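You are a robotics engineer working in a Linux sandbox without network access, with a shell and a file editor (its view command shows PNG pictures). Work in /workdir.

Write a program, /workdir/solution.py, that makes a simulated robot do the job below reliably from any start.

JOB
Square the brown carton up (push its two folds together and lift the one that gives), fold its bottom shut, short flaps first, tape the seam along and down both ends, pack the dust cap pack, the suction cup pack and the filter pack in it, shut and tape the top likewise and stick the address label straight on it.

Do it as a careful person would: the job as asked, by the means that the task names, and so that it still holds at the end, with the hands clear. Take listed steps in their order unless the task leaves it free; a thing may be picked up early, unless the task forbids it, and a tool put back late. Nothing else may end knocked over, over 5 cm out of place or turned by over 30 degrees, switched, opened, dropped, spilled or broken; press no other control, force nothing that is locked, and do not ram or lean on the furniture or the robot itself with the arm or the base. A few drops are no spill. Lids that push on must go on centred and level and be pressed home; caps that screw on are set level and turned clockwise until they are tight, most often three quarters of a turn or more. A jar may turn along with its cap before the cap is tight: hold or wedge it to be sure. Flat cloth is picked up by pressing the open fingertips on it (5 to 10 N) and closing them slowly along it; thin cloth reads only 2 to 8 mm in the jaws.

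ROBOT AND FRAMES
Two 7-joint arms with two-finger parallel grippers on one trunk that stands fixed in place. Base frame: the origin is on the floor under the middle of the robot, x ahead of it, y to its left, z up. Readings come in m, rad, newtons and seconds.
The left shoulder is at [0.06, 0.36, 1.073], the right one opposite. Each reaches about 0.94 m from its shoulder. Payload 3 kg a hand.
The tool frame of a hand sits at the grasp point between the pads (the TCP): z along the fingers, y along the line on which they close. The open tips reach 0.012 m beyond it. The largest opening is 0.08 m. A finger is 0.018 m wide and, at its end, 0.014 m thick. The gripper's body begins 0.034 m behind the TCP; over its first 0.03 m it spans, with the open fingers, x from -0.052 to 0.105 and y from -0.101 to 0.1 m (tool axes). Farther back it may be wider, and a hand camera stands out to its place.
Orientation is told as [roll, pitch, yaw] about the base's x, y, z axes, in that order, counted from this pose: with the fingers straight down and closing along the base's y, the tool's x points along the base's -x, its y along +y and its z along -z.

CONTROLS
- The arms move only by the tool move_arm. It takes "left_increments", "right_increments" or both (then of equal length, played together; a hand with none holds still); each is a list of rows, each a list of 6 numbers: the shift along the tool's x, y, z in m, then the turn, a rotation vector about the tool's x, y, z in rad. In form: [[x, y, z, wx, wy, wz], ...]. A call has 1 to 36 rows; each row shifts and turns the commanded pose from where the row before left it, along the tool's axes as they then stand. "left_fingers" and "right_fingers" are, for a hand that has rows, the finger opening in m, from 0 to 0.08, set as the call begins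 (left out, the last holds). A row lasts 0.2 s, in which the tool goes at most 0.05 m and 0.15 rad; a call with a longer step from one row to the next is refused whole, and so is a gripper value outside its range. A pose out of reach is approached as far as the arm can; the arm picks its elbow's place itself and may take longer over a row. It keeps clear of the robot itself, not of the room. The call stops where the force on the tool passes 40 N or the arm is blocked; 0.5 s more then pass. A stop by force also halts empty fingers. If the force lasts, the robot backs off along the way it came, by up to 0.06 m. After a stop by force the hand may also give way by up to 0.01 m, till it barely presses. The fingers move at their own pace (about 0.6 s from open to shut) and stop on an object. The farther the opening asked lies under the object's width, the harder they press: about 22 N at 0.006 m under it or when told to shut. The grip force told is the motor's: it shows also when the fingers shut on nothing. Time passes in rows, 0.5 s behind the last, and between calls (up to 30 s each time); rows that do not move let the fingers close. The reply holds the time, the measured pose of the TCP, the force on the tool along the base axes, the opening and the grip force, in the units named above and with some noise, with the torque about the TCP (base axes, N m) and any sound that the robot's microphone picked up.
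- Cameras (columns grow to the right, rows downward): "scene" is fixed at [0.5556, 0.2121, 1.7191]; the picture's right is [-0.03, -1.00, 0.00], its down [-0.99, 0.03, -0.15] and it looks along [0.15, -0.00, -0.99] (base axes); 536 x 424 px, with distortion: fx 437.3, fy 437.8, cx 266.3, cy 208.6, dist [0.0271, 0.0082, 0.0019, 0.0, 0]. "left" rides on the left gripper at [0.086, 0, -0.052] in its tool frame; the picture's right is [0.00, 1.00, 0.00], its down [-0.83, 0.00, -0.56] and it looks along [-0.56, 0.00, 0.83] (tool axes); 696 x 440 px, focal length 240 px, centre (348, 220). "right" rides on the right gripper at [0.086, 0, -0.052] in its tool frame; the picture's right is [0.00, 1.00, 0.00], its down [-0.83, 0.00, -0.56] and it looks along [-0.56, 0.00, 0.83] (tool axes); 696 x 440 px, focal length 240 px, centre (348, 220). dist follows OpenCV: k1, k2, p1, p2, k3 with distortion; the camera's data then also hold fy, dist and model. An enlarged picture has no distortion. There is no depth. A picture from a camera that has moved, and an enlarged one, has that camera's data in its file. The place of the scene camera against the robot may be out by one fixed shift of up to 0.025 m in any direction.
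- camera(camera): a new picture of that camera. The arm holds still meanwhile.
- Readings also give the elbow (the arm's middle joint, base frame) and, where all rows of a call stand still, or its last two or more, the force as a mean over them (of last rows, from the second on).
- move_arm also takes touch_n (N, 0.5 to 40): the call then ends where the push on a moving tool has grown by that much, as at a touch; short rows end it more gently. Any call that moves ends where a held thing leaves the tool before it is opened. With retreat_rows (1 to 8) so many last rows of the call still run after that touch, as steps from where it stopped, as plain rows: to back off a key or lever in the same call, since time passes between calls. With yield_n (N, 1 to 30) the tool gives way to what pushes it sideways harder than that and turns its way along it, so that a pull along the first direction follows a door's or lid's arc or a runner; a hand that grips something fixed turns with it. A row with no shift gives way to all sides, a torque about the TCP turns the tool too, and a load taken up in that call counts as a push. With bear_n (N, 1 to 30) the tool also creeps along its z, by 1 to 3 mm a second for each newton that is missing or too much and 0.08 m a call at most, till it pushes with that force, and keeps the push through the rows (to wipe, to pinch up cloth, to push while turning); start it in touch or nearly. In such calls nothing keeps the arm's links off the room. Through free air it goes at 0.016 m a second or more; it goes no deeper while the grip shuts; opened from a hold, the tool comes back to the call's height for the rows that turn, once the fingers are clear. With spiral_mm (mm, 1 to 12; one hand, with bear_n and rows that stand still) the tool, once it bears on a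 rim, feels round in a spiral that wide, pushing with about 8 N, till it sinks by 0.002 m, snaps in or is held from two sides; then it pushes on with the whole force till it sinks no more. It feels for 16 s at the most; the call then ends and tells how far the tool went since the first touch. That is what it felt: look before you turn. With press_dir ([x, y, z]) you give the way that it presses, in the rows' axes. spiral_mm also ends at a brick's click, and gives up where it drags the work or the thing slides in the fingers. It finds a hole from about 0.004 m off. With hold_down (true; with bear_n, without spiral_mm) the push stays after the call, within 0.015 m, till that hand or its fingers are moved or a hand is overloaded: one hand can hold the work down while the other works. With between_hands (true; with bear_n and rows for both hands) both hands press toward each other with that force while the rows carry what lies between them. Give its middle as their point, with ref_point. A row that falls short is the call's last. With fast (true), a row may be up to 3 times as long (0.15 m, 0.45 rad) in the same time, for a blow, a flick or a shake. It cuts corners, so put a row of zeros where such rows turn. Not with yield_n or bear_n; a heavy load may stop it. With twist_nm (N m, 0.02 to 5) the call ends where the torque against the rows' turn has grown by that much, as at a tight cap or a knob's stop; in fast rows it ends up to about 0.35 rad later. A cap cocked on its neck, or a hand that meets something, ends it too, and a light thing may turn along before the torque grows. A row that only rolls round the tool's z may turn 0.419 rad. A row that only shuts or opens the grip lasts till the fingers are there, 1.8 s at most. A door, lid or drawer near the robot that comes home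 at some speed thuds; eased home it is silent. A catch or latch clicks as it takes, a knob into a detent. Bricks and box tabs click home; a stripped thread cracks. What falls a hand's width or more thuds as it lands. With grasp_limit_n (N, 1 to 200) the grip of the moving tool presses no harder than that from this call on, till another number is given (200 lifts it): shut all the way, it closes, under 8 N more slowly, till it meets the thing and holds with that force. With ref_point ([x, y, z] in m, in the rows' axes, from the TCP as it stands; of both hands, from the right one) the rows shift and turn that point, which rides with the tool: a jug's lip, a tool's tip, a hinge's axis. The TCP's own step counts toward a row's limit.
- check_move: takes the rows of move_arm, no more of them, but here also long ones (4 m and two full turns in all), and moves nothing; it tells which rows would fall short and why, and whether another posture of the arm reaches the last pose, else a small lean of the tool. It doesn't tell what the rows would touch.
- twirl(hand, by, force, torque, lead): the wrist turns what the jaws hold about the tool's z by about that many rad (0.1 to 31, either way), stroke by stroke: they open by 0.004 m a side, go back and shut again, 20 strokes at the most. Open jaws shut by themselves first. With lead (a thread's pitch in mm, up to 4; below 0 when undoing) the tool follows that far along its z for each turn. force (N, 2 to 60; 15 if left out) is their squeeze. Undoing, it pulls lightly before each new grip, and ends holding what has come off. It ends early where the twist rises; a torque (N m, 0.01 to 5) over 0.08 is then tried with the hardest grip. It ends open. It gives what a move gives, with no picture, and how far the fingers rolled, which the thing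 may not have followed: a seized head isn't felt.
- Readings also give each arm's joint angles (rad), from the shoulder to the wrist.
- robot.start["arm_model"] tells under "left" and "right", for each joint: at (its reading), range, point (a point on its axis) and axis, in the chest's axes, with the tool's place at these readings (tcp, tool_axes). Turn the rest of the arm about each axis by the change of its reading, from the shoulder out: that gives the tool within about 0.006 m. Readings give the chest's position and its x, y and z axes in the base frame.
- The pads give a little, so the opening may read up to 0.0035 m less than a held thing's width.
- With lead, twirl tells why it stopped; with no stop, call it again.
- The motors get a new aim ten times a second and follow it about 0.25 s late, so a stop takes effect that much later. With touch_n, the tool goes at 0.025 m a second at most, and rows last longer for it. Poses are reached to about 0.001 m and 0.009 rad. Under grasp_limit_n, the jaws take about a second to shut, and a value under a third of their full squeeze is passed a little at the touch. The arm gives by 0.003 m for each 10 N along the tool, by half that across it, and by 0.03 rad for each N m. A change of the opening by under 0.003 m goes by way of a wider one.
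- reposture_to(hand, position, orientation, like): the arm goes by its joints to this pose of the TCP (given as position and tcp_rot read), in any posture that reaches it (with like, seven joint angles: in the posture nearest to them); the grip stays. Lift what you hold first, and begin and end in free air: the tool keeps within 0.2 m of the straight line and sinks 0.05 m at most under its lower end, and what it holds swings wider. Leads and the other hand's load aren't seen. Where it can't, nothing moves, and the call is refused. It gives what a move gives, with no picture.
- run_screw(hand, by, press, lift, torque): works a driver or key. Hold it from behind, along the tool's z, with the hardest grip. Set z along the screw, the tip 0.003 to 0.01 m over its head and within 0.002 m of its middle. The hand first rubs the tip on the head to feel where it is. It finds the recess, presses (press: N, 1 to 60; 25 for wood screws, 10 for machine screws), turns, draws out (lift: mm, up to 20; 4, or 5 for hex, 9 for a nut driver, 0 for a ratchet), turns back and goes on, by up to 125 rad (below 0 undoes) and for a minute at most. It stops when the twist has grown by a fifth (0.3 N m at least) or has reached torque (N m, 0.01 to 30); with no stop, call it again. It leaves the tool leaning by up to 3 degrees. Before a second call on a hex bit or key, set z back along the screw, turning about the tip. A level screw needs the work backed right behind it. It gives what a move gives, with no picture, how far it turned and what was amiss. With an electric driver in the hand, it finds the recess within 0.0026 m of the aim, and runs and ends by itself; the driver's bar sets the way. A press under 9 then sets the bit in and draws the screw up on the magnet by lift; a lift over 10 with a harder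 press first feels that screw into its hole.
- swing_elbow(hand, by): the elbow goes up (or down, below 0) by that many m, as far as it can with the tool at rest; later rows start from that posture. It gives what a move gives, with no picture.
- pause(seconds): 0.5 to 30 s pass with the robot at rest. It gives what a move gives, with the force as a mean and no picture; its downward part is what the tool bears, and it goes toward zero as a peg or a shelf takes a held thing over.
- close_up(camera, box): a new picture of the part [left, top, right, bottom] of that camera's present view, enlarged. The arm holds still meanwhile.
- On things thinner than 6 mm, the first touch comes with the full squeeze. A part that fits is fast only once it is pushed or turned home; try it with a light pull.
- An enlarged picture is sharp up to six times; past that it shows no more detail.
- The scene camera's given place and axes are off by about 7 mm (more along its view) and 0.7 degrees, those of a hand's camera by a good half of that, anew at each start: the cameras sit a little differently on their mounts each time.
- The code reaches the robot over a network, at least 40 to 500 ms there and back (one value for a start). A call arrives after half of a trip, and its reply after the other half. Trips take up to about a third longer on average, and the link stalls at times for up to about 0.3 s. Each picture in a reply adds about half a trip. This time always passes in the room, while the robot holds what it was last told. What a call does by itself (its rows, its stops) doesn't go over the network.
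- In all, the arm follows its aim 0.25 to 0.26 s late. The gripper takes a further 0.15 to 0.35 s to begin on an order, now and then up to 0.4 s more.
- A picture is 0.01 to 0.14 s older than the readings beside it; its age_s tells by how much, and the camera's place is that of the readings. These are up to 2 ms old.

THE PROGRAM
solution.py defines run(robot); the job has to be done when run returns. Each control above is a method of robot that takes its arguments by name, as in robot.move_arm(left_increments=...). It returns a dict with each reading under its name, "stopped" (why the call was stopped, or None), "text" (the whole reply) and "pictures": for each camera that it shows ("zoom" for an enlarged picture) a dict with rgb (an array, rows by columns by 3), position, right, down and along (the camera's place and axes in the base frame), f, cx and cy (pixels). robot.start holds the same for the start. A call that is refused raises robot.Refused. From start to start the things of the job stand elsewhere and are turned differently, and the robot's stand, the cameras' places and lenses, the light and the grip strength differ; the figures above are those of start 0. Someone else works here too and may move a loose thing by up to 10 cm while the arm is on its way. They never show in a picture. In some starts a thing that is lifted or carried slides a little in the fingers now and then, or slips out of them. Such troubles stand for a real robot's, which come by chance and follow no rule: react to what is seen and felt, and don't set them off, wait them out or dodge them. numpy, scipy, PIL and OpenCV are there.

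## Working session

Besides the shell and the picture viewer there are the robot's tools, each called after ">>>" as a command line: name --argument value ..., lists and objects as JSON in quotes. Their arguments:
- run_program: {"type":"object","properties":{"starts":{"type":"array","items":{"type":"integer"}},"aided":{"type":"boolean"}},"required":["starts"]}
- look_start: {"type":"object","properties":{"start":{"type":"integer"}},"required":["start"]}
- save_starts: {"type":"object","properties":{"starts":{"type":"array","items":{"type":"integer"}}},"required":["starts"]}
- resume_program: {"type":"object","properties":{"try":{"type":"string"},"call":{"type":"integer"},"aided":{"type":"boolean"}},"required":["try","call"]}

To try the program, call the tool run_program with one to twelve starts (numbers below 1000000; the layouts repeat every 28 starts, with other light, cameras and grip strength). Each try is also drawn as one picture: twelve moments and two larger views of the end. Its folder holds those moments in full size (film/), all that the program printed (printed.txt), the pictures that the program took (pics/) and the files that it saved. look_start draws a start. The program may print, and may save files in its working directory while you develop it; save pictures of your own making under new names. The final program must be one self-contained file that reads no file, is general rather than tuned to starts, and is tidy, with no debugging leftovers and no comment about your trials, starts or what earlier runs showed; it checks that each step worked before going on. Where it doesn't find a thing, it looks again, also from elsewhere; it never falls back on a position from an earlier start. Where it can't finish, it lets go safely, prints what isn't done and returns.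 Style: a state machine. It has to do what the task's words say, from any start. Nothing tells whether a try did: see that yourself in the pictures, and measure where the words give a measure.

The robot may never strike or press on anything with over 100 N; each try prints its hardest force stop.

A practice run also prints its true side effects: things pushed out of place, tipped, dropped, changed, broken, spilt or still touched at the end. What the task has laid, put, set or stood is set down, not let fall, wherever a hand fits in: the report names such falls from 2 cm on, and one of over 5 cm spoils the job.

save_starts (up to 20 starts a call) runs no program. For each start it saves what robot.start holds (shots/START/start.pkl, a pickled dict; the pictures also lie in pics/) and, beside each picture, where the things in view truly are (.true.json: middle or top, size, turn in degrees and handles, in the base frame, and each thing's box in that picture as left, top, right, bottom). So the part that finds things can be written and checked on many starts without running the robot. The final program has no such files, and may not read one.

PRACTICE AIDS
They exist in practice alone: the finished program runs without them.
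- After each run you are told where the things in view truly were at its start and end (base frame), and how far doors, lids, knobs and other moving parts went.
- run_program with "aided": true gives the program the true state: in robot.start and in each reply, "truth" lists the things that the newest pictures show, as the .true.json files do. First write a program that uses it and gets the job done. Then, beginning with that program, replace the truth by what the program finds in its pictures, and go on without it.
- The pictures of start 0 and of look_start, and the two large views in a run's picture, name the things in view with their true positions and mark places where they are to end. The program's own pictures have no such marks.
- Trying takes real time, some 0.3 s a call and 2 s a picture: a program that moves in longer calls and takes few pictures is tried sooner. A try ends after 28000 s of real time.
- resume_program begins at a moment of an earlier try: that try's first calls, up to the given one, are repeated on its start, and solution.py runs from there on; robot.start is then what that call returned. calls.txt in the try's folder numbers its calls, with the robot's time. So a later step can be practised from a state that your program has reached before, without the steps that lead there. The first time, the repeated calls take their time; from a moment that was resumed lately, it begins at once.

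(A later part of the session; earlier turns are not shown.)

```bash
cd /workdir; cat src/b2_edges.py src/b3_find.py
```

```text
# ---------------------------------------------------------------- fitting edges to pictures

# Colours are told on a log scale: lightness, red over green, green over blue.
COLOUR_AXES = np.array([[1 / 3, 1 / 3, 1 / 3], [1.5, -1.5, 0], [0, 1.5, -1.5]], np.float32)
ANY, LIGHTER, DARKER, REDDER, YELLOWER = np.zeros(3), X, -X, Y, Z
WHITER = LIGHTER / 4 - YELLOWER / 2
CAMERA = vec(0.086, 0, -0.052)
CAMERA_AXES = np.column_stack([Y, vec(-0.827, 0, -0.5625), vec(-0.5625, 0, 0.827)])
PICTURE = vec(696, 440)
TABLE_TOP = TABLE * Z, np.eye(3)


def sample(image, pixels):
    """The image's values at these places; zero beyond its border."""
    places = pixels.reshape(-1, 1, 2).astype(np.float32)
    values = [cv2.remap(image, places[i:i + 32000], None, cv2.INTER_LINEAR) for i in range(0, len(places), 32000)]
    return np.concatenate(values).reshape(pixels.shape[:-1] + image.shape[2:])


class View:
    """A hand camera's picture."""

    def __init__(self, rgb, position, axes, focal, centre):
        self.rgb, self.position, self.axes, self.focal, self.centre = rgb, position, axes, focal, centre
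        self.colour = np.log(rgb.astype(np.float32) + 12) @ COLOUR_AXES.T
        self.open = np.ones(rgb.shape[:2], np.float32)
        self._slopes = {}

    def pixels(self, points):
        local = (points - self.position) @ self.axes
        return self.focal * local[..., :2] / np.maximum(local[..., 2:], 1e-3) + self.centre

    def hide(self, points):
        """Leaves out of account what lies behind the hull of these points."""
        points = points[(points - self.position) @ self.axes[:, 2] > 0.02]
        if len(points) > 2:
            cv2.fillConvexPoly(self.open, cv2.convexHull(self.pixels(points).astype(np.int32)), 0)
            self._slopes = {}

    def near(self, mask, pixels):
        """The same view, of which only the surroundings of the mask count."""
        view = copy.copy(self)
        view.open, view._slopes = self.open * (cv2.distanceTransform(np.uint8(~mask), cv2.DIST_L2, 3) <= pixels), {}
        return view

    def slopes(self, blur):
        """The change of colour along the rows and down the columns, scaled so that a step shows by its height."""
        blur = 2 ** (round(2 * math.log2(max(blur, 1))) / 2)
        if blur not in self._slopes:
            smooth = cv2.GaussianBlur(self.colour, (0, 0), blur)
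            self._slopes[blur] = [np.gradient(smooth, axis=axis) * self.open[..., None] * (2.5 * blur) for axis in (1, 0)]
        return self._slopes[blur]

    def contrast(self, edges, blur):
        """How clearly each edge shows when the picture is blurred by that many metres, from -1 to 1."""
        start, end, tint, face, other_face = np.moveaxis(edges, -2, 0)
        first, last, sight = self.pixels(start), self.pixels(end), self.position - start
        pixels = first[..., None, :] + (last - first)[..., None, :] * (np.arange(0.5, 6)[:, None] / 6)
        run = (last - first) / (np.linalg.norm(last - first, axis=-1, keepdims=True) + 1)
        depth = max(0.05, -np.mean(sight @ self.axes[:, 2]))
        right, below = (sample(slope, pixels).mean(axis=-2) for slope in self.slopes(blur * self.focal / depth))
        step = right * run[..., 1:] - below * run[..., :1]
        step = np.where(tint.any(axis=-1), (step * tint).sum(axis=-1), np.linalg.norm(step, axis=-1))
        return step / (abs(step) + 0.25) * (np.maximum((face * sight).sum(axis=-1), (other_face * sight).sum(axis=-1)) > 0)


def edge(start, end, tint=ANY, faces=(Z, Z), piece=1.0):
    """A straight edge between two faces, cut into pieces. Its left side has this tint compared with its right."""
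    marks = np.linspace(start, end, math.ceil(np.linalg.norm(np.subtract(end, start)) / piece) + 1)
    return np.array([(a, b, tint, *faces) for a, b in zip(marks, marks[1:])], float)


def ring(points, tint, **options):
    """The edges of a flat patch whose corners are given anticlockwise."""
    return np.vstack([edge(a, b, tint, **options) for a, b in zip(points, np.roll(points, -1, axis=0))])


def rectangle(along, across, height):
    return [(along[i], across[j], height) for i, j in ((0, 0), (1, 0), (1, 1), (0, 1))]


def box_edges(size, piece=1.0):
    half, edges = vec(*size) / 2, []
    for run, first, second in ((X, Y, Z), (Y, Z, X), (Z, X, Y)):
        for faces in ((a * first, b * second) for a in (-1, 1) for b in (-1, 1)):
            middle = (faces[0] + faces[1] + Z) * half
            edges.append(edge(middle - run * half, middle + run * half, ANY, faces, piece))
    return np.vstack(edges)


def posed(edges, places, frame=TABLE_TOP):
    """The edges in the base frame for each place (x, y, yaw) in the plane of the frame."""
    turns = frame[1] @ Rotation.from_euler('z', places[:, 2:3], degrees=True).as_matrix()
    moved = (edges.reshape(-1, 5 * edges.shape[-3], 3) @ turns.transpose(0, 2, 1)).reshape(len(places), -1, 5, 3)
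    moved[:, :, :2] += (frame[0] + places[:, :2] @ frame[1].T[:2])[:, None, None]
    moved[:, :, 2] = edges[..., 2, :]
    return moved


def grid(middle, spans, steps):
    ranges = [m + step * np.arange(-round(span / step), round(span / step) + 1) for m, span, step in zip(middle, spans, steps)]
    return np.stack(np.meshgrid(*ranges), axis=-1).reshape(-1, len(ranges))


def rate(views, edges_at, places, blur):
    """The mean contrast of the edges at each of the places."""
    batches = map(edges_at, np.array_split(places, len(places) // 1000 + 1))
    return np.concatenate([np.mean([view.contrast(edges, blur).mean(axis=1) for view in views], axis=0) for edges in batches])


def candidates(views, edges_at, middle, spans, steps, count=12):
    """The best places of a grid that lie apart from each other."""
    places, best = grid(middle, spans, steps), []
    scores = rate(views, edges_at, places, 0.55 * steps[0])
    for _ in range(count):
        best.append(places[scores.argmax()])
        scores[(abs(places - best[-1]) < 1.5 * vec(*steps)).all(axis=1)] = -1
    return np.array(best)


def refine(views, edges_at, places, steps, least_blur=0.0):
    """Climbs from these places in ever finer steps; returns the best place and its mean contrast."""
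    steps = vec(*steps)
    while steps[0] > 0.0003:
        steps = steps / 1.6
        for _ in range(2):
            tried = places[:, None] + grid(0 * steps, steps, steps)
            blur = max(least_blur, 0.8 * steps[0])
            scores = rate(views, edges_at, tried.reshape(-1, len(steps)), blur).reshape(len(places), -1)
            places, scores = tried[np.arange(len(places)), scores.argmax(axis=1)], scores.max(axis=1)
        places = places[np.argsort(-scores)[:max(3, len(places) // 2)]]
    return places[0], scores.max()


def locate(views, edges, middle, spans, steps, least_blur=0.0, frame=TABLE_TOP):
    """The place (x, y, yaw) within the spans at which the edges fit best, and their mean contrast there."""
    def edges_at(places):
        return posed(edges, places, frame)

    return refine(views, edges_at, candidates(views, edges_at, middle, spans, steps), steps, least_blur)


# ---------------------------------------------------------------- finding things in pictures

def groove(start, end, width):
    aside = np.cross(Z, unit(np.subtract(end, start))) * width / 2
    return np.vstack([edge(start - aside, end - aside, DARKER, piece=0.12), edge(start + aside, end + aside, LIGHTER, piece=0.12)])


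def disc(x, y, height, radius, tint):
    """Short tangents all round a disc."""
    return np.vstack([edge(*[vec(x, y, height) + radius * heading(angle + aside) for aside in (-12, 12)], tint)
                      for angle in range(0, 360, 45)])


PAD_LINES = (((0.009, 0.0404, 0.0095), (0.009, 0.0496, 0.0095), (0.009, 0.0496, -0.0054)),
             ((0.009, 0.0489, -0.0054), (-0.009, 0.0489, -0.0054), (-0.009, 0.0404, -0.0054), (-0.009, 0.0404, 0.0006)))
PAD_EDGES = np.vstack([edge(vec(*a) * (1, side, 1), vec(*b) * (1, side, 1), side * LIGHTER, (-Z, -Z))
                       for side in (-1, 1) for line in PAD_LINES for a, b in zip(line, line[1:])])
SLIT_EDGES = np.vstack([groove(vec(-0.0355, side * 0.047, 0.009), vec(-0.0355, side * 0.122, 0.009), 0.0055) for side in (-1, 1)])
FLAT_EDGES = np.vstack([SLIT_EDGES, SLIT_EDGES, ring(rectangle((-0.184, 0.184), (-0.123, 0.123), 0.009), ANY, piece=0.13)]
                       + [groove(vec(a, side * crease, 0.009), vec(b, side * crease, 0.009), 0.006) for side in (-1, 1)
                          for a, b, crease in ((-0.18, -0.04, SHORT_CREASE), (-0.03, 0.18, LONG_CREASE))])
HANDLE = rectangle((-0.1525, -0.0215), (-0.0295, -0.0085), 0.037)
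GUN_EDGES = np.vstack([ring(HANDLE, REDDER, piece=0.045), disc(0.0345, 0.009, 0.057, 0.037, (REDDER - YELLOWER) / 2)])
PLATE = ((-0.043, -0.021, 0.057), (0.066, -0.023, 0.061), (0.146, 0.05, 0.063), (-0.043, 0.034, 0.057))
UPTURNED_GUN_EDGES = np.vstack([ring(rectangle((-0.1535, -0.045), (0.008, 0.029), 0.033), REDDER, piece=0.045),
                                ring(PLATE, -YELLOWER, piece=0.07)])
HELD_LABEL_EDGES = ring([(0.038, 0, 0.106), (-0.038, 0, 0.106), (-0.038, 0, -0.008), (0.038, 0, -0.008)], LIGHTER / 2,
                        piece=0.04, faces=(Y, -Y))
HANDLE_WIDTH, HANDLE_RIM, HANDLE_END = 0.022, -0.0068, vec(-0.0147, 0, -0.0118)
BESIDE_TAPE = np.linspace(0.036, 0.055, 9)
TABLE_EDGES = np.vstack([edge(0.9 * Y, 0 * Y, YELLOWER, piece=0.1), edge(0 * X, 0.4 * X, YELLOWER, piece=0.1)])


def mount_error(view, pose):
    """How the camera sits off its stated place, told by the open fingers' pads: shift in the tool frame, and roll."""
    def edges_at(errors):
        turns = Rotation.from_rotvec(-np.radians(errors[:, 3:]) * CAMERA_AXES[:, 2]).as_matrix()
        edges = np.repeat(PAD_EDGES[None], len(errors), axis=0)
        ends = (PAD_EDGES[:, :2] - CAMERA - errors[:, None, None, :3]) @ turns.transpose(0, 2, 1)[:, None] + CAMERA
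        edges[:, :, :2], edges[:, :, 3:] = pose[0] + ends @ pose[1].T, -pose[1][:, 2]
        return edges

    steps = (0.0015, 0.0015, 0.0015, 1)
    error, contrast = refine([view], edges_at, candidates([view], edges_at, np.zeros(4), (0.014, 0.011, 0.015, 0), steps, 6), steps)
    return error if contrast > 0.45 else None


def flat_in(views, guess, spans):
    steps = (0.006, 0.006, 3)
    places = candidates(views, lambda places: posed(SLIT_EDGES, places), (*guess.middle[:2], guess.yaw), spans, steps, 40)
    place, contrast = refine(views, lambda places: posed(FLAT_EDGES, places), places, steps, 0.0012 * len(views))
    return Block(place, place[2], FLAT), contrast


def gun_in(views, guess, spans):
    edges = UPTURNED_GUN_EDGES if guess.upturned else GUN_EDGES
    place, contrast = locate(views, edges, (*guess.middle[:2], guess.yaw), spans, (0.01, 0.01, 6))
    return Gun(place, place[2], guess.upturned), contrast


def label_in(views, guess, spans, tint=LIGHTER / 4):
    """The label, lying level at the height of the guess; the tint sets it off from what it lies on."""
    edges = ring(rectangle((-0.0575, 0.0575), (-0.0385, 0.0385), guess.size[2]), tint)
    place, contrast = locate(views, edges, (*guess.middle[:2], guess.yaw), spans, (0.009, 0.009, 8))
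    return Block(place, place[2], guess.size), contrast


def carton_edges(stance):
    lying = stance.top == 'wall'
    edges = box_edges(stance.size - (vec(0.004, 0.001, 0) if lying else vec(0.007, 0.001, 0)), 0.12)
    edges[:, :2] -= stance.offset * X
    crease = stance.height + LONG_CREASE
    if stance.top == 'shut':
        edges = np.vstack([edges] + 2 * [groove(vec(-0.105, 0, stance.size[2]), vec(0.105, 0, stance.size[2]), 0.003)])
    if stance.top == 'ajar':
        for side in (-1, 1):
            hinge, tip = vec(0, side * SHORT / 2, crease), vec(0, side * (SHORT / 2 - FLAP * sin(45)), crease + FLAP * cos(45))
            rim = [hinge - 0.11 * X, tip - 0.11 * X, tip + 0.11 * X, hinge + 0.11 * X]
            edges = np.vstack([edges] + [edge(a, b, piece=0.12) for a, b in zip(rim, rim[1:])])
    if stance.top == 'left flap out':
        edges = np.vstack([edges[edges[:, :2, 1].min(axis=1) < 0.07],
                           edge(vec(-0.105, SHORT / 2, crease), vec(0.105, SHORT / 2, crease), piece=0.12)])
    return edges


def carton_in(views, guess, spans):
    edges, height = carton_edges(guess.stance), guess.stance.height

    def edges_at(places):
        slant = np.outer(Z, Y) if guess.stance.top == 'wall' else np.outer(Y, X)
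        skewed = np.repeat(edges[None], len(places), axis=0)
        skewed[:, :, :2] += (edges[:, :2] - height * Z) @ slant * np.radians(places[:, 3, None, None, None])
        return posed(skewed, places)

    places = candidates(views, edges_at, (*guess.middle[:2], guess.yaw, 0), (*spans, 0), (0.01, 0.01, 5, 1), 8)
    place, contrast = refine(views, edges_at, places, (0.01, 0.01, 5, 3), 0.0018)
    return Carton(place, place[2], guess.stance, place[3]), contrast


def likeness(name, colour):
    """How far each colour, told against the table's, is that of this pack: 0 to 1."""
    red, yellow = colour[..., 1], colour[..., 2]
    margin = {'dust cap pack': np.minimum(red - 1.5 * yellow - 0.35, red + 0.1),
              'suction cup pack': np.minimum(red - 0.15, yellow - 0.1),
              'filter pack': -red - yellow - 0.85}[name]
    return np.clip(margin / 0.3, 0, 1)


def pack_in(views, name, area, shapes):
    """The pack, lying in one of these shapes, where its colour is densest in the area (low x, y, high x, y)."""
    points = np.stack(np.meshgrid(*[np.arange(area[i], area[i + 2], 0.005) for i in (0, 1)], [TABLE + 0.025]), axis=-1)[:, :, 0]
    votes = np.mean([sample(likeness(name, view.colour) * view.open, view.pixels(points)) for view in views], axis=0)
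    votes = cv2.GaussianBlur(votes, (0, 0), 4, borderType=cv2.BORDER_CONSTANT)
    x, y, _ = points.reshape(-1, 3)[votes.argmax()]
    views = [view.near(likeness(name, view.colour) > 0.5, 0.012 * view.focal / np.linalg.norm(view.position - (x, y, TABLE)))
             for view in views]
    fits = [(*locate(views, box_edges(shape), (x, y, 0), (0.024, 0.024, 90), (0.004, 0.004, 6), 0.0005 * len(views)), shape) for shape in shapes]
    place, contrast, shape = max(fits, key=lambda fit: fit[1])
    return Block(place, place[2], shape), contrast, votes.max()


def hold_in(view, pose, edges, spans):
    """How a held thing lies between the fingers, from its edges as they lie in the tool frame when it has not moved."""
    edges = edges.copy()
    edges[:, [0, 1, 3, 4]] = edges[:, [0, 1, 3, 4]][..., [2, 0, 1]]
    (z, x, angle), contrast = locate([view], edges, (0, 0, 0), spans, (0.002, 0.002, 2), frame=(pose[0], pose[1][:, [2, 0, 1]]))
    return Hold((x, 0, z), angle), contrast


def tape_shows(views, point, across):
    """Whether the tape covers this point of a face: it is yellower than the card on both sides of it, or it gleams."""
    def colour(view, offsets):
        return np.median(sample(view.colour, view.pixels(point + np.outer(offsets, across))), axis=0)

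    steps = [colour(view, np.linspace(-0.014, 0.014, 15)) - (colour(view, -BESIDE_TAPE) + colour(view, BESIDE_TAPE)) / 2 for view in views]
    return any(step[2] > 0.15 or step[0] > 0.25 for step in steps)


def handle_in(view, pose):
    """How the tape gun lies in the fingers: the nearer its red handle is to the camera, the wider it looks.

    A gun that has swung far comes to rest with its handle against the camera."""
    _, patches = cv2.connectedComponents(np.uint8(likeness('dust cap pack', view.colour) > 0.5))
    middle = patches[100:300, 330:366]
    if np.mean(middle > 0) < 0.5:
        return None
    handle = patches == np.bincount(middle[middle > 0]).argmax()
    if handle[:280].sum(axis=1).max() > 280:
        return Hold(turn=20)
    change = np.linalg.norm(np.gradient(cv2.blur(view.rgb.astype(np.float32), (1, 7)), axis=1), axis=2) ** 2

    def border(row, column):
        columns = np.arange(column - 4, column + 5).clip(0, change.shape[1] - 1)
        return np.average(columns, weights=change[row, columns] + 1e-6)

    def ray(column, row):
        return pose[1].T @ view.axes @ vec(*(vec(column, row) - view.centre) / view.focal, 1)

    camera, points = pose[1].T @ (view.position - pose[0]), []
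    for row in np.flatnonzero(handle[:280].any(axis=1))[5::5]:
        left, right = (border(row, column) for column in np.flatnonzero(handle[row])[[0, -1]])
        points.append(camera + ray((left + right) / 2, row) * view.focal * HANDLE_WIDTH / max(right - left, 1))
    x, _, z = np.transpose(points)
    slope = theilslopes(z, x)[0]
    height = np.median(z - slope * x) - HANDLE_RIM
    column = round((left + right) / 2)
    blue = np.log(view.rgb[300:412, column - 10:column + 11, 2].mean(axis=1) + 12)
    end = ray(column, 302 + (blue[:-4] - blue[4:]).argmax())
    end = camera + end * (height + HANDLE_END[2] + slope * camera[0] - camera[2]) / (end[2] - slope * end[0])
    angle = -math.degrees(math.atan(slope))
    return Hold((end - rot(Y, angle) @ HANDLE_END) * (1, 0, 1), angle)
```

```bash
cd /workdir; cat src/b4_sight.py src/d0_packs.py; cat dev/dv.py dev/devmode.sh
```

```text
# ---------------------------------------------------------------- looking

# Places (x, y, z, yaw) from which the hands see the whole table.
OVERVIEWS = ({'left': (0.6, 0.47, 1.08, 0), 'right': (0.6, 0.03, 1.08, 0)},
             {'left': (0.72, 0.33, 1.08, -80), 'right': (0.66, -0.16, 1.08, 60)},
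             {'left': (0.62, 0.68, 1.1, -20), 'right': (0.66, 0.05, 1.1, 165)})
NEAR = (0.11, 0.11, 30)
FINGER = ((-0.002, 0.014), (0.017, 0.014), (-0.002, -0.008), (0.04, -0.034), (0.01, -0.034))


def side_axes(hand, across, toward, slant):
    """A hand at its side of the carton, pointing along `toward` and inward, its camera outside."""
    outward = SIDE[hand] * across
    return axes(toward * sin(slant) - outward * cos(slant), outward)


def apart(one, other):
    return np.linalg.norm((one.middle - other.middle)[:2])


class Sight(Arms):

    def __init__(self, robot):
        super().__init__(robot)
        self.mount = {hand: np.zeros(4) for hand in HANDS}
        self.wood = {hand: np.zeros(3, np.float32) for hand in HANDS}
        self.table = None

    def view(self, hand, hide_fingers=True):
        """A new picture from that hand, with colours told against the table's and the hands left out."""
        picture = self.call('camera', camera=hand)['pictures'][hand]
        p, R = self.pose(hand)
        view = View(picture['rgb'], vec(*picture['position']) + R @ self.mount[hand][:3],
                    np.column_stack([picture[key] for key in ('right', 'down', 'along')]) @ rot(Z, self.mount[hand][3]),
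                    picture['f'], vec(picture['cx'], picture['cy']))
        view.colour -= self.wood[hand]
        for side in (-1, 1) if hide_fingers else ():
            view.hide(p + np.array([(x, side * (self.gap(hand) / 2 + y), z) for x in (-0.013, 0.013) for y, z in FINGER]) @ R.T)
        other = HANDS[hand == 'left']
        for part in np.split(hand_points(self.pose(other), self.gap(other)), [len(BODY)]):
            view.hide(part)
        return view

    def overview(self, places, hands=HANDS):
        self.travel({hand: (vec(*places[hand][:3]), down(places[hand][3])) for hand in hands}, fingers=0.08)
        return [self.view(hand) for hand in hands]

    def calibrate(self, hand):
        """Measures how that hand's camera sits on it."""
        self.mount[hand] = np.zeros(4)
        for places in OVERVIEWS:
            self.travel({hand: (vec(*places[hand][:3]), down(places[hand][3]))}, fingers=0.08)
            error = mount_error(self.view(hand, False), self.pose(hand))
            if error is not None:
                self.mount[hand] = error
                return
        raise Trouble(f'the {hand} camera does not show its fingers')

    def search(self, what, fit, least, hands=HANDS, seen=()):
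        """Tries the views at hand, then looks over the table from one side after another, until the fit is good."""
        fits = []
        for places in (None,) * bool(seen) + OVERVIEWS:
            fits.append(fit(self.overview(places, hands) if places else seen))
            if fits[-1][1] > least:
                break
        found, contrast = max(fits, key=lambda result: result[1])
        require(contrast > 0.7 * least, f'the {what} is not to be seen')
        return found

    def track(self, what, guess, look, fit, least, hands=HANDS):
        """Looks at a thing from near; follows it if it has been moved, and searches for it if it is gone.

        A faint fit will do where it confirms what was seen before."""
        for _ in range(4):
            found, contrast = fit(look(guess), guess, NEAR)
            confirmed = apart(found, guess) < 0.012 and abs(found.yaw - guess.yaw) < 5
            if contrast < least * (0.6 if confirmed else 1):
                found = self.search(what, lambda views: fit(views, guess, (0.17, 0.22, 50)), 0.7 * least, hands)
            elif apart(found, guess) < 0.04 and abs(found.yaw - guess.yaw) < 15:
                return found
            guess = found
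        raise Trouble(f'the {what} is not to be seen clearly')

    def find_table(self, views):
        def fit(views):
            return locate(views, TABLE_EDGES, (0.55, -0.18, 0), (0.15, 0.15, 0), (0.01, 0.01, 1), 0.003)

        near, right, _ = self.search('table', fit, 0.12, seen=views)
        self.table = Table(near, right, right + TABLE_LENGTH)
        points = grid((near + 0.18, right + 0.5, TABLE), (0.15, 0.45, 0), (0.01, 0.01, 1))
        for hand, view in zip(HANDS, views):
            pixels = view.pixels(points)
            wood = np.median(sample(view.colour, pixels)[sample(view.open, pixels) > 0.99], axis=0) * np.float32([0, 1, 1])
            self.wood[hand] += wood
            view.colour -= wood

    def find_flat(self, guess):
        def look(flat):
            self.travel({'left': (level(flat.middle - 0.1 * X, 1.02), down())}, fingers=0.08)
            return [self.view('left')]

        return self.track('flat carton', guess, look, flat_in, 0.2)

    def look_at(self, carton, hands=HANDS):
        self.travel({hand: (level(carton.hull.at(0, SIDE[hand] * 0.12), TABLE + carton.size[2] + 0.16),
                            side_axes(hand, carton.across, -Z, 90)) for hand in hands}, fingers=0.08)
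        return [self.view(hand) for hand in hands]

    def find_carton(self, guess, hands=HANDS, stances=()):
        """The carton, in the stance of the guess or in whichever of these fits best."""
        def fit(views, near, spans):
            fits = [carton_in(views, near.as_in(stance), spans) for stance in stances or [guess.stance]]
            return max(fits, key=lambda found: found[1])

        return self.track('carton', guess, lambda carton: self.look_at(carton, hands), fit, 0.17, hands)

    def missing_tape(self, carton):
        """The name of a face on which the tape does not show all along, if there is one."""
        top = carton.at(up=LONG_CREASE + CARD / 2)
        views = self.look_at(carton)
        if not all(tape_shows(views, top + along * carton.along, carton.across) for along in np.linspace(-0.1, 0.1, 9)):
            return 'seam'
        self.withdraw('right')
        for name, way in (('near end', -1), ('far end', 1)):
            self.travel({'left': (level(carton.at(way * 0.13), top[2] + 0.06), down(carton.yaw - 90 - way * 90))})
            views = [self.view('left')]
            if not all(tape_shows(views, top + way * (LONG + CARD) / 2 * carton.along - depth * Z, carton.across) for depth in (0.015, 0.035)):
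                return name
        return None


# ---------------------------------------------------------------- handling the packs

def pose_cost(hand, pose, opening, obstacles):
    """Zero for a pose with room and reach to spare; None if the hand cannot take it."""
    reach = min(reach_left(hand, pose), reach_left(hand, (pose[0] + 0.05 * Z, pose[1])))
    if reach < 0.005:
        return None
    points = hand_points(pose, opening)
    room = min([points[:, 2].min() - TABLE] + [block.distance(points) for block in obstacles])
    return None if room < 0.005 else 150 * max(0, 0.013 - room) + 30 * max(0, 0.02 - reach)


def ranked(choices, cost_of):
    """The choices whose cost is not None, cheapest first."""
    rated = [(cost_of(choice), choice) for choice in choices]
    return [choice for cost, choice in sorted((r for r in rated if r[0] is not None), key=lambda r: r[0])]


class Grasp:
    """A grasp of a pack across its width, from above: pitched about the closing line, rolled about the pack's length."""

    def __init__(self, hand, flip, pitch=0, roll=0, slide=0.0):
        self.hand, self.flip, self.pitch, self.roll, self.slide = hand, flip, pitch, roll, slide
        self.effort = abs(pitch) / 30 + abs(roll) / 15 + abs(slide) / 0.04

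    def opening(self, pack):
        return min(0.08, pack.size[1] + 0.018 + 0.0005 * abs(self.roll))

    def holding(self, pack):
        """The tool's pose once the pack, at this place, lies true between the pads."""
        yaw, depth = pack.yaw + self.flip, 0.002 + 0.0003 * abs(self.roll) + 0.0001 * abs(self.pitch)
        p = pack.at(up=pack.size[2] / 2 - depth) - self.slide * heading(yaw)
        return p, rot(heading(yaw + 90), self.pitch) @ down(yaw)

    def aimed(self, pack):
        p, R = self.holding(pack)
        return p, rot(pack.along, self.roll) @ R

    def cost(self, pack, obstacles, setting_down=False):
        cost = pose_cost(self.hand, self.holding(pack) if setting_down else self.aimed(pack), self.opening(pack), obstacles)
        return None if cost is None else cost + self.effort


PLAIN_GRASPS = [Grasp(hand, flip) for hand in HANDS for flip in (0, 180)]
ALL_GRASPS = [Grasp(hand, flip, pitch, roll, slide) for hand in HANDS for flip in (0, 180)
              for pitch in (0, -12, 12, -24, 24) for roll in (0, -10, 10) for slide in (0, -0.02, 0.02)]

# Where each pack goes in the carton: the grasp's slide, the hand's place along the carton, and its roll toward the far end.
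PLACES = {'dust cap pack': (0.015, 0.043, 36), 'suction cup pack': (0.0, -0.002, 0), 'filter pack': (0.0, -0.002, 0)}


def shapes(name):
    """The pack's size when it lies flat, on its side and on its end."""
    length, width, height = PACKS[name]
    return (length, width, height), (length, height, width), (width, height, length)


class Packing(Sticking):

    def __init__(self, robot):
        super().__init__(robot)
        self.packs, self.packed, self.carried = {}, {}, None
        self.flat = self.carton = self.gun = self.label = None

    def spot_pack(self, name, views, area, sizes):
        """The pack in these views and how clearly it shows; the gun and the standing carton have like colours."""
        views = [view.near(view.open > 0, 0) for view in views]
        for view in views:
            for block in [self.gun] + ([self.carton.hull] if self.carton else []):
                view.hide(corners(block))
        pack, contrast, density = pack_in(views, name, area, sizes)
        return pack, min(contrast, 2 * density)

    def search_pack(self, name, sizes, seen=()):
        area = (self.table.near - 0.02, self.table.right - 0.05, self.table.near + 0.42, self.table.left)
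        return self.search(name, lambda views: self.spot_pack(name, views, area, sizes), 0.17, seen=seen)

    def find_pack(self, name, hand, pose):
        """Looks for the pack with that hand, which ends at this pose."""
        def come():
            self.withdraw(*[other for other in HANDS if other != hand])
            self.travel({hand: pose}, fingers=0.08)

        come()
        before = self.packs[name]
        area = np.r_[before.middle[:2] - 0.13, before.middle[:2] + 0.13].clip(self.table.right - 0.05)
        pack, clearness = self.spot_pack(name, [self.view(hand)], area, [before.size])
        if clearness < 0.27:
            pack = self.search_pack(name, shapes(name))
            come()
        return Block(pack.middle, wrap(pack.yaw, before.yaw, 180), pack.size)

    def fixtures(self):
        return [self.label, Block(self.label.at(0.026), self.label.yaw, FEEDER), self.gun]

    def obstacles(self, but=None):
        others = [pack for name, pack in self.packs.items() if name != but]
        return others + self.fixtures() + [self.carton.hull if self.carton else self.flat]

    def in_the_way(self, pack):
        """Whether the pack lies where the carton and the hands will work, or out of reach behind that."""
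        zones = [Block(self.spot + vec(0.02, 0.16, 0), 0, (0.3, 0.77, 0.04)), Block(self.spot + vec(0.3, 0.26, 0), 0, (0.3, 0.6, 0.04))]
        return min(zone.gap_to(pack) for zone in zones) < 0.003

    def free(self, pack, obstacles, room):
        outline = pack.outline()
        return (outline[:, 0].min() > self.table.near - 0.003 and self.table.right - 0.003 < outline[:, 1].min()
                and outline[:, 1].max() < self.table.left and min(block.gap_to(pack) for block in obstacles) > room)

    def packing_grasp(self, name, pack):
        grasps = [Grasp('left', flip, slide=PLACES[name][0]) for flip in (0, 180)]
        return next(iter(ranked(grasps, lambda grasp: grasp.cost(pack, self.obstacles(name)))), None)

    def plan_move(self, name, parking):
        """A grasp of the pack and a place to set it down: out of the way if parking, else fit for the packing grasp."""
        pack, obstacles = self.packs[name], self.obstacles(name)
        grasps = ranked(ALL_GRASPS, lambda grasp: grasp.cost(pack, obstacles))[:20]

        def slot_cost(slot):
            if not self.free(slot, obstacles, 0.025) or parking and self.in_the_way(slot):
                return None
            grasp = self.packing_grasp(name, slot)
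            if grasp is None:
                return 3 + slot.middle[0] if parking else None
            return grasp.cost(slot, obstacles) + slot.middle[0] + 0.5 * np.linalg.norm(slot.middle - self.spot)

        rows = np.r_[self.table.right + np.arange(0.025, 0.2, 0.015), self.spot[1] + np.arange(0.58, 0.75, 0.04)]
        slots = ranked([Block((x, y), yaw, pack.size) for x in self.table.near + np.arange(0.05, 0.32, 0.02) for y in rows
                        for yaw in (0, 90, 180, 270)] if grasps else [], slot_cost)
        options = []
        for grasp in grasps:
            for slot in slots:
                cost = grasp.cost(slot, obstacles, True)
                if cost is not None and cost < grasp.effort + 0.3:
                    options.append((grasp.cost(pack, obstacles) + slot_cost(slot), grasp, slot))
                    break
        return min(options, key=lambda option: option[0])[1:] if options else None

    def plan_slide(self, name):
        """A fingertip pose on the pack, and a short slide after which the pack is easy to grasp."""
        pack, obstacles = self.packs[name], self.obstacles(name)

        def fingertip(hand, yaw, lean):
            return hand, placed(pack.at(up=pack.size[2] / 2 + 0.0002 * abs(lean)), TIP, rot(heading(yaw + 90), lean) @ down(yaw))

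        def touch_cost(touch, shift=0 * Z):
            hand, (p, R) = touch
            cost = pose_cost(hand, (p + shift, R), 0.01, obstacles)
            return None if cost is None else cost + 1 + R[2, 2]

        touches = ranked([fingertip(hand, yaw, lean) for hand in HANDS for yaw in range(0, 360, 20) for lean in range(-40, 41, 10)],
                         touch_cost)
        room = min(0.005, min(block.gap_to(pack) for block in obstacles) - 0.001)
        for length in (0.03, 0.05, 0.08, 0.11, 0.15):
            for angle in sorted(range(0, 360, 15), key=cos):
                shift = length * heading(angle)
                way = [Block(pack.middle + share * shift, pack.yaw, pack.size) for share in sweep(0, 1, 0.01 / length)]
                if all(self.free(place, obstacles, room) for place in way) and any(
                        (grasp.cost(way[-1], obstacles) or 0) < 0.1 and grasp.cost(way[-1], obstacles) is not None for grasp in PLAIN_GRASPS):
                    for touch in touches:
                        if None not in (touch_cost(touch, shift / 2), touch_cost(touch, shift)):
                            return *touch, shift
        return None

    def hover(self, name, hand, pose):
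        """Looks at the pack from above the pose; tells whether it still lies where it was seen before."""
        before = self.packs[name]
        pack = self.packs[name] = self.find_pack(name, hand, (pose[0] + 0.14 * Z, pose[1]))
        return apart(pack, before) < 0.008 and abs(pack.yaw - before.yaw) < 8 and (pack.size == before.size).all()

    def lift(self, name, grasp):
        pack, hand = self.packs[name], grasp.hand
        p, R = grasp.aimed(pack)
        self.go(hand, (p + 0.045 * Z, R), fingers=grasp.opening(pack))
        self.carried = name, grasp
        require(not self.go(hand, (p, R), step=0.005, touch_n=8), 'something is in the way of the fingers')
        self.grip(hand, 0.0, 6)
        self.shift(hand, 0.07 * Z, step=0.015)
        require(self.holds_pack(), f'the {name} is not in the hand')

    def holds_pack(self):
        name, grasp = self.carried
        return abs(self.gap(grasp.hand) - self.packs[name].size[1]) < 0.008 and self.reply[grasp.hand + '_grip_force'] > 8

    def set_down(self, place):
        (name, grasp), height = self.carried, ABOVE_ALL if self.carton else TABLE + 0.17
        hand, (p, R) = grasp.hand, grasp.holding(place)
        self.go(hand, self.over_table(hand, *self.pose(hand), height), self.over_table(hand, p, R, height),
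                (p + 0.07 * Z, R), (p + 0.02 * Z, R))
        self.go(hand, (p - 0.008 * Z, R), step=0.002, touch_n=3)
        require(self.holds_pack(), f'the {name} is not in the hand')
        self.grip(hand, min(0.08, self.gap(hand) + 0.016), 4)
        self.packs[name], self.carried = place, None
        self.shift(hand, 0.05 * Z, step=0.02)

    def move_pack(self, name, parking):
        """Sets the pack down in a better place; tells whether there was a way to try."""
        plan = self.plan_move(name, parking)
        if plan and self.hover(name, plan[0].hand, plan[0].aimed(self.packs[name])):
            self.lift(name, plan[0])
            self.set_down(plan[1])
        return bool(plan)

    def slide_pack(self, name):
        """Draws the pack out of a tight place with a fingertip; tells whether there was a way to try."""
        plan, before = self.plan_slide(name), self.packs[name]
        if plan and self.hover(name, *plan[:2]):
            hand, (p, R), shift = plan
            pack = self.packs[name]
            self.go(hand, (p + pack.middle - before.middle + 0.015 * Z, R), fingers=0.01)
            self.shift(hand, -0.025 * Z, step=0.002, touch_n=2)
            self.shift(hand, 0 * Z, hold=3, bear_n=5, press=-Z)
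            self.shift(hand, shift, step=0.006, bear_n=5, press=-Z)
            self.shift(hand, 0.04 * Z, step=0.01)
            self.packs[name] = Block(pack.middle + shift, pack.yaw, pack.size)
        return bool(plan)

    def improve(self, names, parking):
        """One step toward a better place for one of these packs; failing that, a neighbour makes way.

        Tells whether there was a step to try."""
        neighbours = [other for other in self.packs if other not in names
                      and any(self.packs[other].gap_to(self.packs[name]) < 0.08 for name in names)]
        return any(any(self.move_pack(name, parking) for name in group) or any(map(self.slide_pack, group))
                   for group in (names, neighbours))
import sys, glob, pickle, time, os, inspect, traceback
sys.path.insert(0,'/workdir/dev')
for _f in sorted(glob.glob('/workdir/src/[a-y]*.py')): exec(compile(open(_f).read(),_f,'exec'))
np.set_printoptions(precision=3, suppress=True, linewidth=200)
def true_carton(b):
    T=b.truth; g=lambda *ks: next((np.array(T[k]['centre']) for k in ks if k in T),None)
    f,k,l,r=g('brown carton'),g('brown carton back wall'),g('brown carton left wall'),g('brown carton right wall')
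    if abs(l[2]-r[2])<.1: return (l+r)/2,wrap(bearing(l-r),0,180)
    return (f+k+l+r)/4,wrap(bearing(f-k)-90,0,180)
def err(b,t,period=360): return np.r_[(b.middle-t.middle)[:2]*1000,wrap(b.yaw-t.yaw,0,period)]
class Stop(Exception): pass
class Stub:
    def true_flat(s):
        t=s.truth['brown carton inside']; e=heading(t['yaw']); return Block(vec(*t['top'])+0.042*np.cross(Z,e)+0.075*e,t['yaw'],FLAT)
    def true_label(s):
        t=s.truth['address label']; return Block(t['centre'],t['yaw']+90,LABEL)
    def true_pack(s,name):
        t=s.truth.get(name,dict(centre=(0,0),yaw=0)); return Block(t['centre'],t['yaw'],PACKS[name])
    def true_gun(s):
        t=s.truth.get('red tape gun',dict(centre=(0,0),yaw=0)); return Gun(t['centre'],t['yaw'],t.get('tilt',0)>90)
SKIP=('_play','call','move','go','shift','shift_both','<lambda>','wrapped','<genexpr>','<listcomp>','run','play','<module>','view','w')
class Dev(Job,Stub):
    "logs every call and every fit; truth is used for the log only"
    until=None; cap=620
    def __init__(s, robot):
        super().__init__(robot); s.truth={}; s.n=0; s.note(robot.start); s.ang=''; s.t0=time.time(); s.ref=None
        G=globals()
        for fn in ('flat_in','gun_in','label_in','carton_in','pack_in','handle_in','mount_error','hold_in','tape_shows'):
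            G.setdefault('_'+fn,G[fn]); G[fn]=s.logged(fn,G['_'+fn])
        for st in [k for k,v in Job.__dict__.items() if inspect.isfunction(v) and v.__code__.co_argcount==1 and k not in('run','__init__','label_place')]: setattr(s,st,s.state(st))
    def state(s,st):
        f=getattr(s,st)
        def w():
            if st==s.until: raise Stop()
            print('== #%d %s t=%d real=%d'%(s.n,st,s.reply['time_s'],time.time()-s.t0))
            try: return f()
            except Trouble as e:
                print('TROUBLE #%d'%s.n,st,e); s.troubles.append('#%d %s: %s'%(s.n,st,str(e)[:50])); raise
        return w
    def logged(s,fn,f):
        def w(*a,**k):
            t0=time.process_time(); r=f(*a,**k); dt=time.process_time()-t0
            try:
                if fn=='mount_error': print('FIT',fn,r)
                elif fn=='tape_shows': s.tapes=getattr(s,'tapes','')+'.#'[bool(r)]
                elif fn in('handle_in','hold_in'):
                    h=r if fn=='handle_in' else r[0]; print('FIT #%d'%s.n,fn,h and (h.slide*1000).round(1),h and round(h.angle,1),'' if fn=='handle_in' else round(r[1],2),end=' ')
                    hand='left' if fn=='handle_in' else 'right'; g=s.truth['red tape gun' if hand=='left' else 'address label']; p,R=s.pose(hand); c=R.T@(g['centre']-p)
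                    if hand=='left': d=R.T@(g['handles'][0]-p)-c; sig=-math.degrees(math.atan2(d[2],d[0])); print('true',((c-rot(Y,sig)@vec(-.037,.019,.004))*1000).round(1),round(sig,1))
                    else: print('true',c,g['yaw'])
                else:
                    b=r[0]; print('FIT #%d'%s.n,fn,a[1] if fn=='pack_in' else '',len(a[0]),b.middle[:2],round(b.yaw,1),np.round(r[1:],2),'cpu %.1f'%dt,end=' ')
                    if fn!='pack_in': print('guess',err(b,a[1]).round(0),end=' ')
                    if fn=='gun_in': print('up',b.upturned,'tilt',s.truth.get('red tape gun',{}).get('tilt'),end=' ')
                    if fn=='carton_in': print(b.stance.top,b.size[2],'skew',round(b.skew,1),end=' ')
                    t={'flat_in':s.true_flat,'gun_in':s.true_gun,'label_in':s.true_label,'pack_in':lambda:s.true_pack(a[1]),'carton_in':lambda:Carton(*true_carton(s),b.stance)}[fn]()
                    print('err',err(b,t,180).round(1))
            except Exception: print()
            return r
        return w
    def note(s,r):
        for t in r.get('truth',[]) or []: s.truth[t['name']]=t
    def where(s): return '>'.join([f.function for f in inspect.stack(0) if f.function not in SKIP and '/src/' in f.filename][:3][::-1])
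    def call(s,name,**kw):
        if s.n>s.cap: raise Stop()
        s.n+=1; r=super().call(name,**kw); s.note(r); o=['#%d'%s.n,s.where()]
        if name!='move_arm': o.append(name)
        o+=[f'{k[:5]}={kw[k]:.3g}' for k in ('bear_n','touch_n') if k in kw]
        for h in HANDS:
            if h+'_increments' in kw or abs(s.force(h)).max()>2.5:
                p,F,C=s.pose(h)[0],vec(*s.reply.get(h+'_mean force',s.force(h))),s.carton
                if h=='left' and s.gun_in_hand: p=s.point(h,GUN_HOLD.point(ROLLER)); F=F+4.3*Z
                if C: p,F=(p-C.middle)@C.axes,F@C.axes
                o.append(h[0].upper()+'(%d %d %d) F(%.1f %.1f %.1f) g%.1f'%(*(p*1000).round(),*F,s.gap(h)*1000))
                if h=='left' and s.gun_in_hand: o.append('T%.2f'%np.dot(s.reply['left_wrist_torque'],C.across))
        if r['stopped'] and 'as was asked' not in r['stopped']: o.append('STOP '+r['stopped'][:70])
        for l in r['text'].split('\n'):
            if 'out of reach' in l: o.append('REACH '+l[l.find('('):][:100])
            if 'heard' in l: o.append(l[:60])
        q=[(h[0],*np.round(s.reply[h+'_joint angles'],2).tolist(),round(s.reply[h+'_elbow'][2],2)) for h in HANDS]
        with open('joints.txt','a') as f: print('#%d'%s.n,o[1],*q[0],*q[1],file=f)
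        a=s.angles()
        if a!=s.ang: o.append('{'+a+'}'); s.ang=a
        print(*o); return r
    def angles(s): return ' '.join('%s=%s'%(''.join(w[0] for w in n.split()[2:]),round(t['now'])) for n,t in sorted(s.truth.items()) if 'now' in t and ('flap' in n or 'left' in n) and abs(t['now'])>1.5)
    def view(s,hand,*a):
        v=super().view(hand,*a)
        pickle.dump(dict(hand=hand,where=s.where(),jpg=cv2.imencode('.png',v.rgb)[1],position=v.position,axes=v.axes,focal=v.focal,centre=v.centre,open=np.packbits(v.open>0),wood=s.wood[hand],truth=dict(s.truth),poses={h:s.pose(h) for h in HANDS},gaps={h:s.gap(h) for h in HANDS},carton=s.carton,gun=s.gun,label=s.label,packs=dict(s.packs),flat=s.flat,table=s.table),open('v%03d.pkl'%s.n,'wb'))
        return v
    def play(s,until=None):
        s.until=until; s.troubles=[]; out=sys.stdout; sys.stdout=open('log.txt','a',1); crash=''
        try: s.run()
        except Stop: pass
        except Exception: traceback.print_exc(file=sys.stdout); crash='CRASH'
        print('calls',s.n,'real',round(time.time()-s.t0),getattr(s,'tapes','')); sys.stdout=out; print(crash,'done',len(s.done),'calls',s.n,getattr(s,'tapes',''),*s.troubles[:8],sep='; ')
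#!/bin/bash
printf "import sys; sys.path.insert(0,'/workdir/dev')\nfrom dv import *\ndef run(robot): Dev(robot).play()\n" > /workdir/solution.py
```

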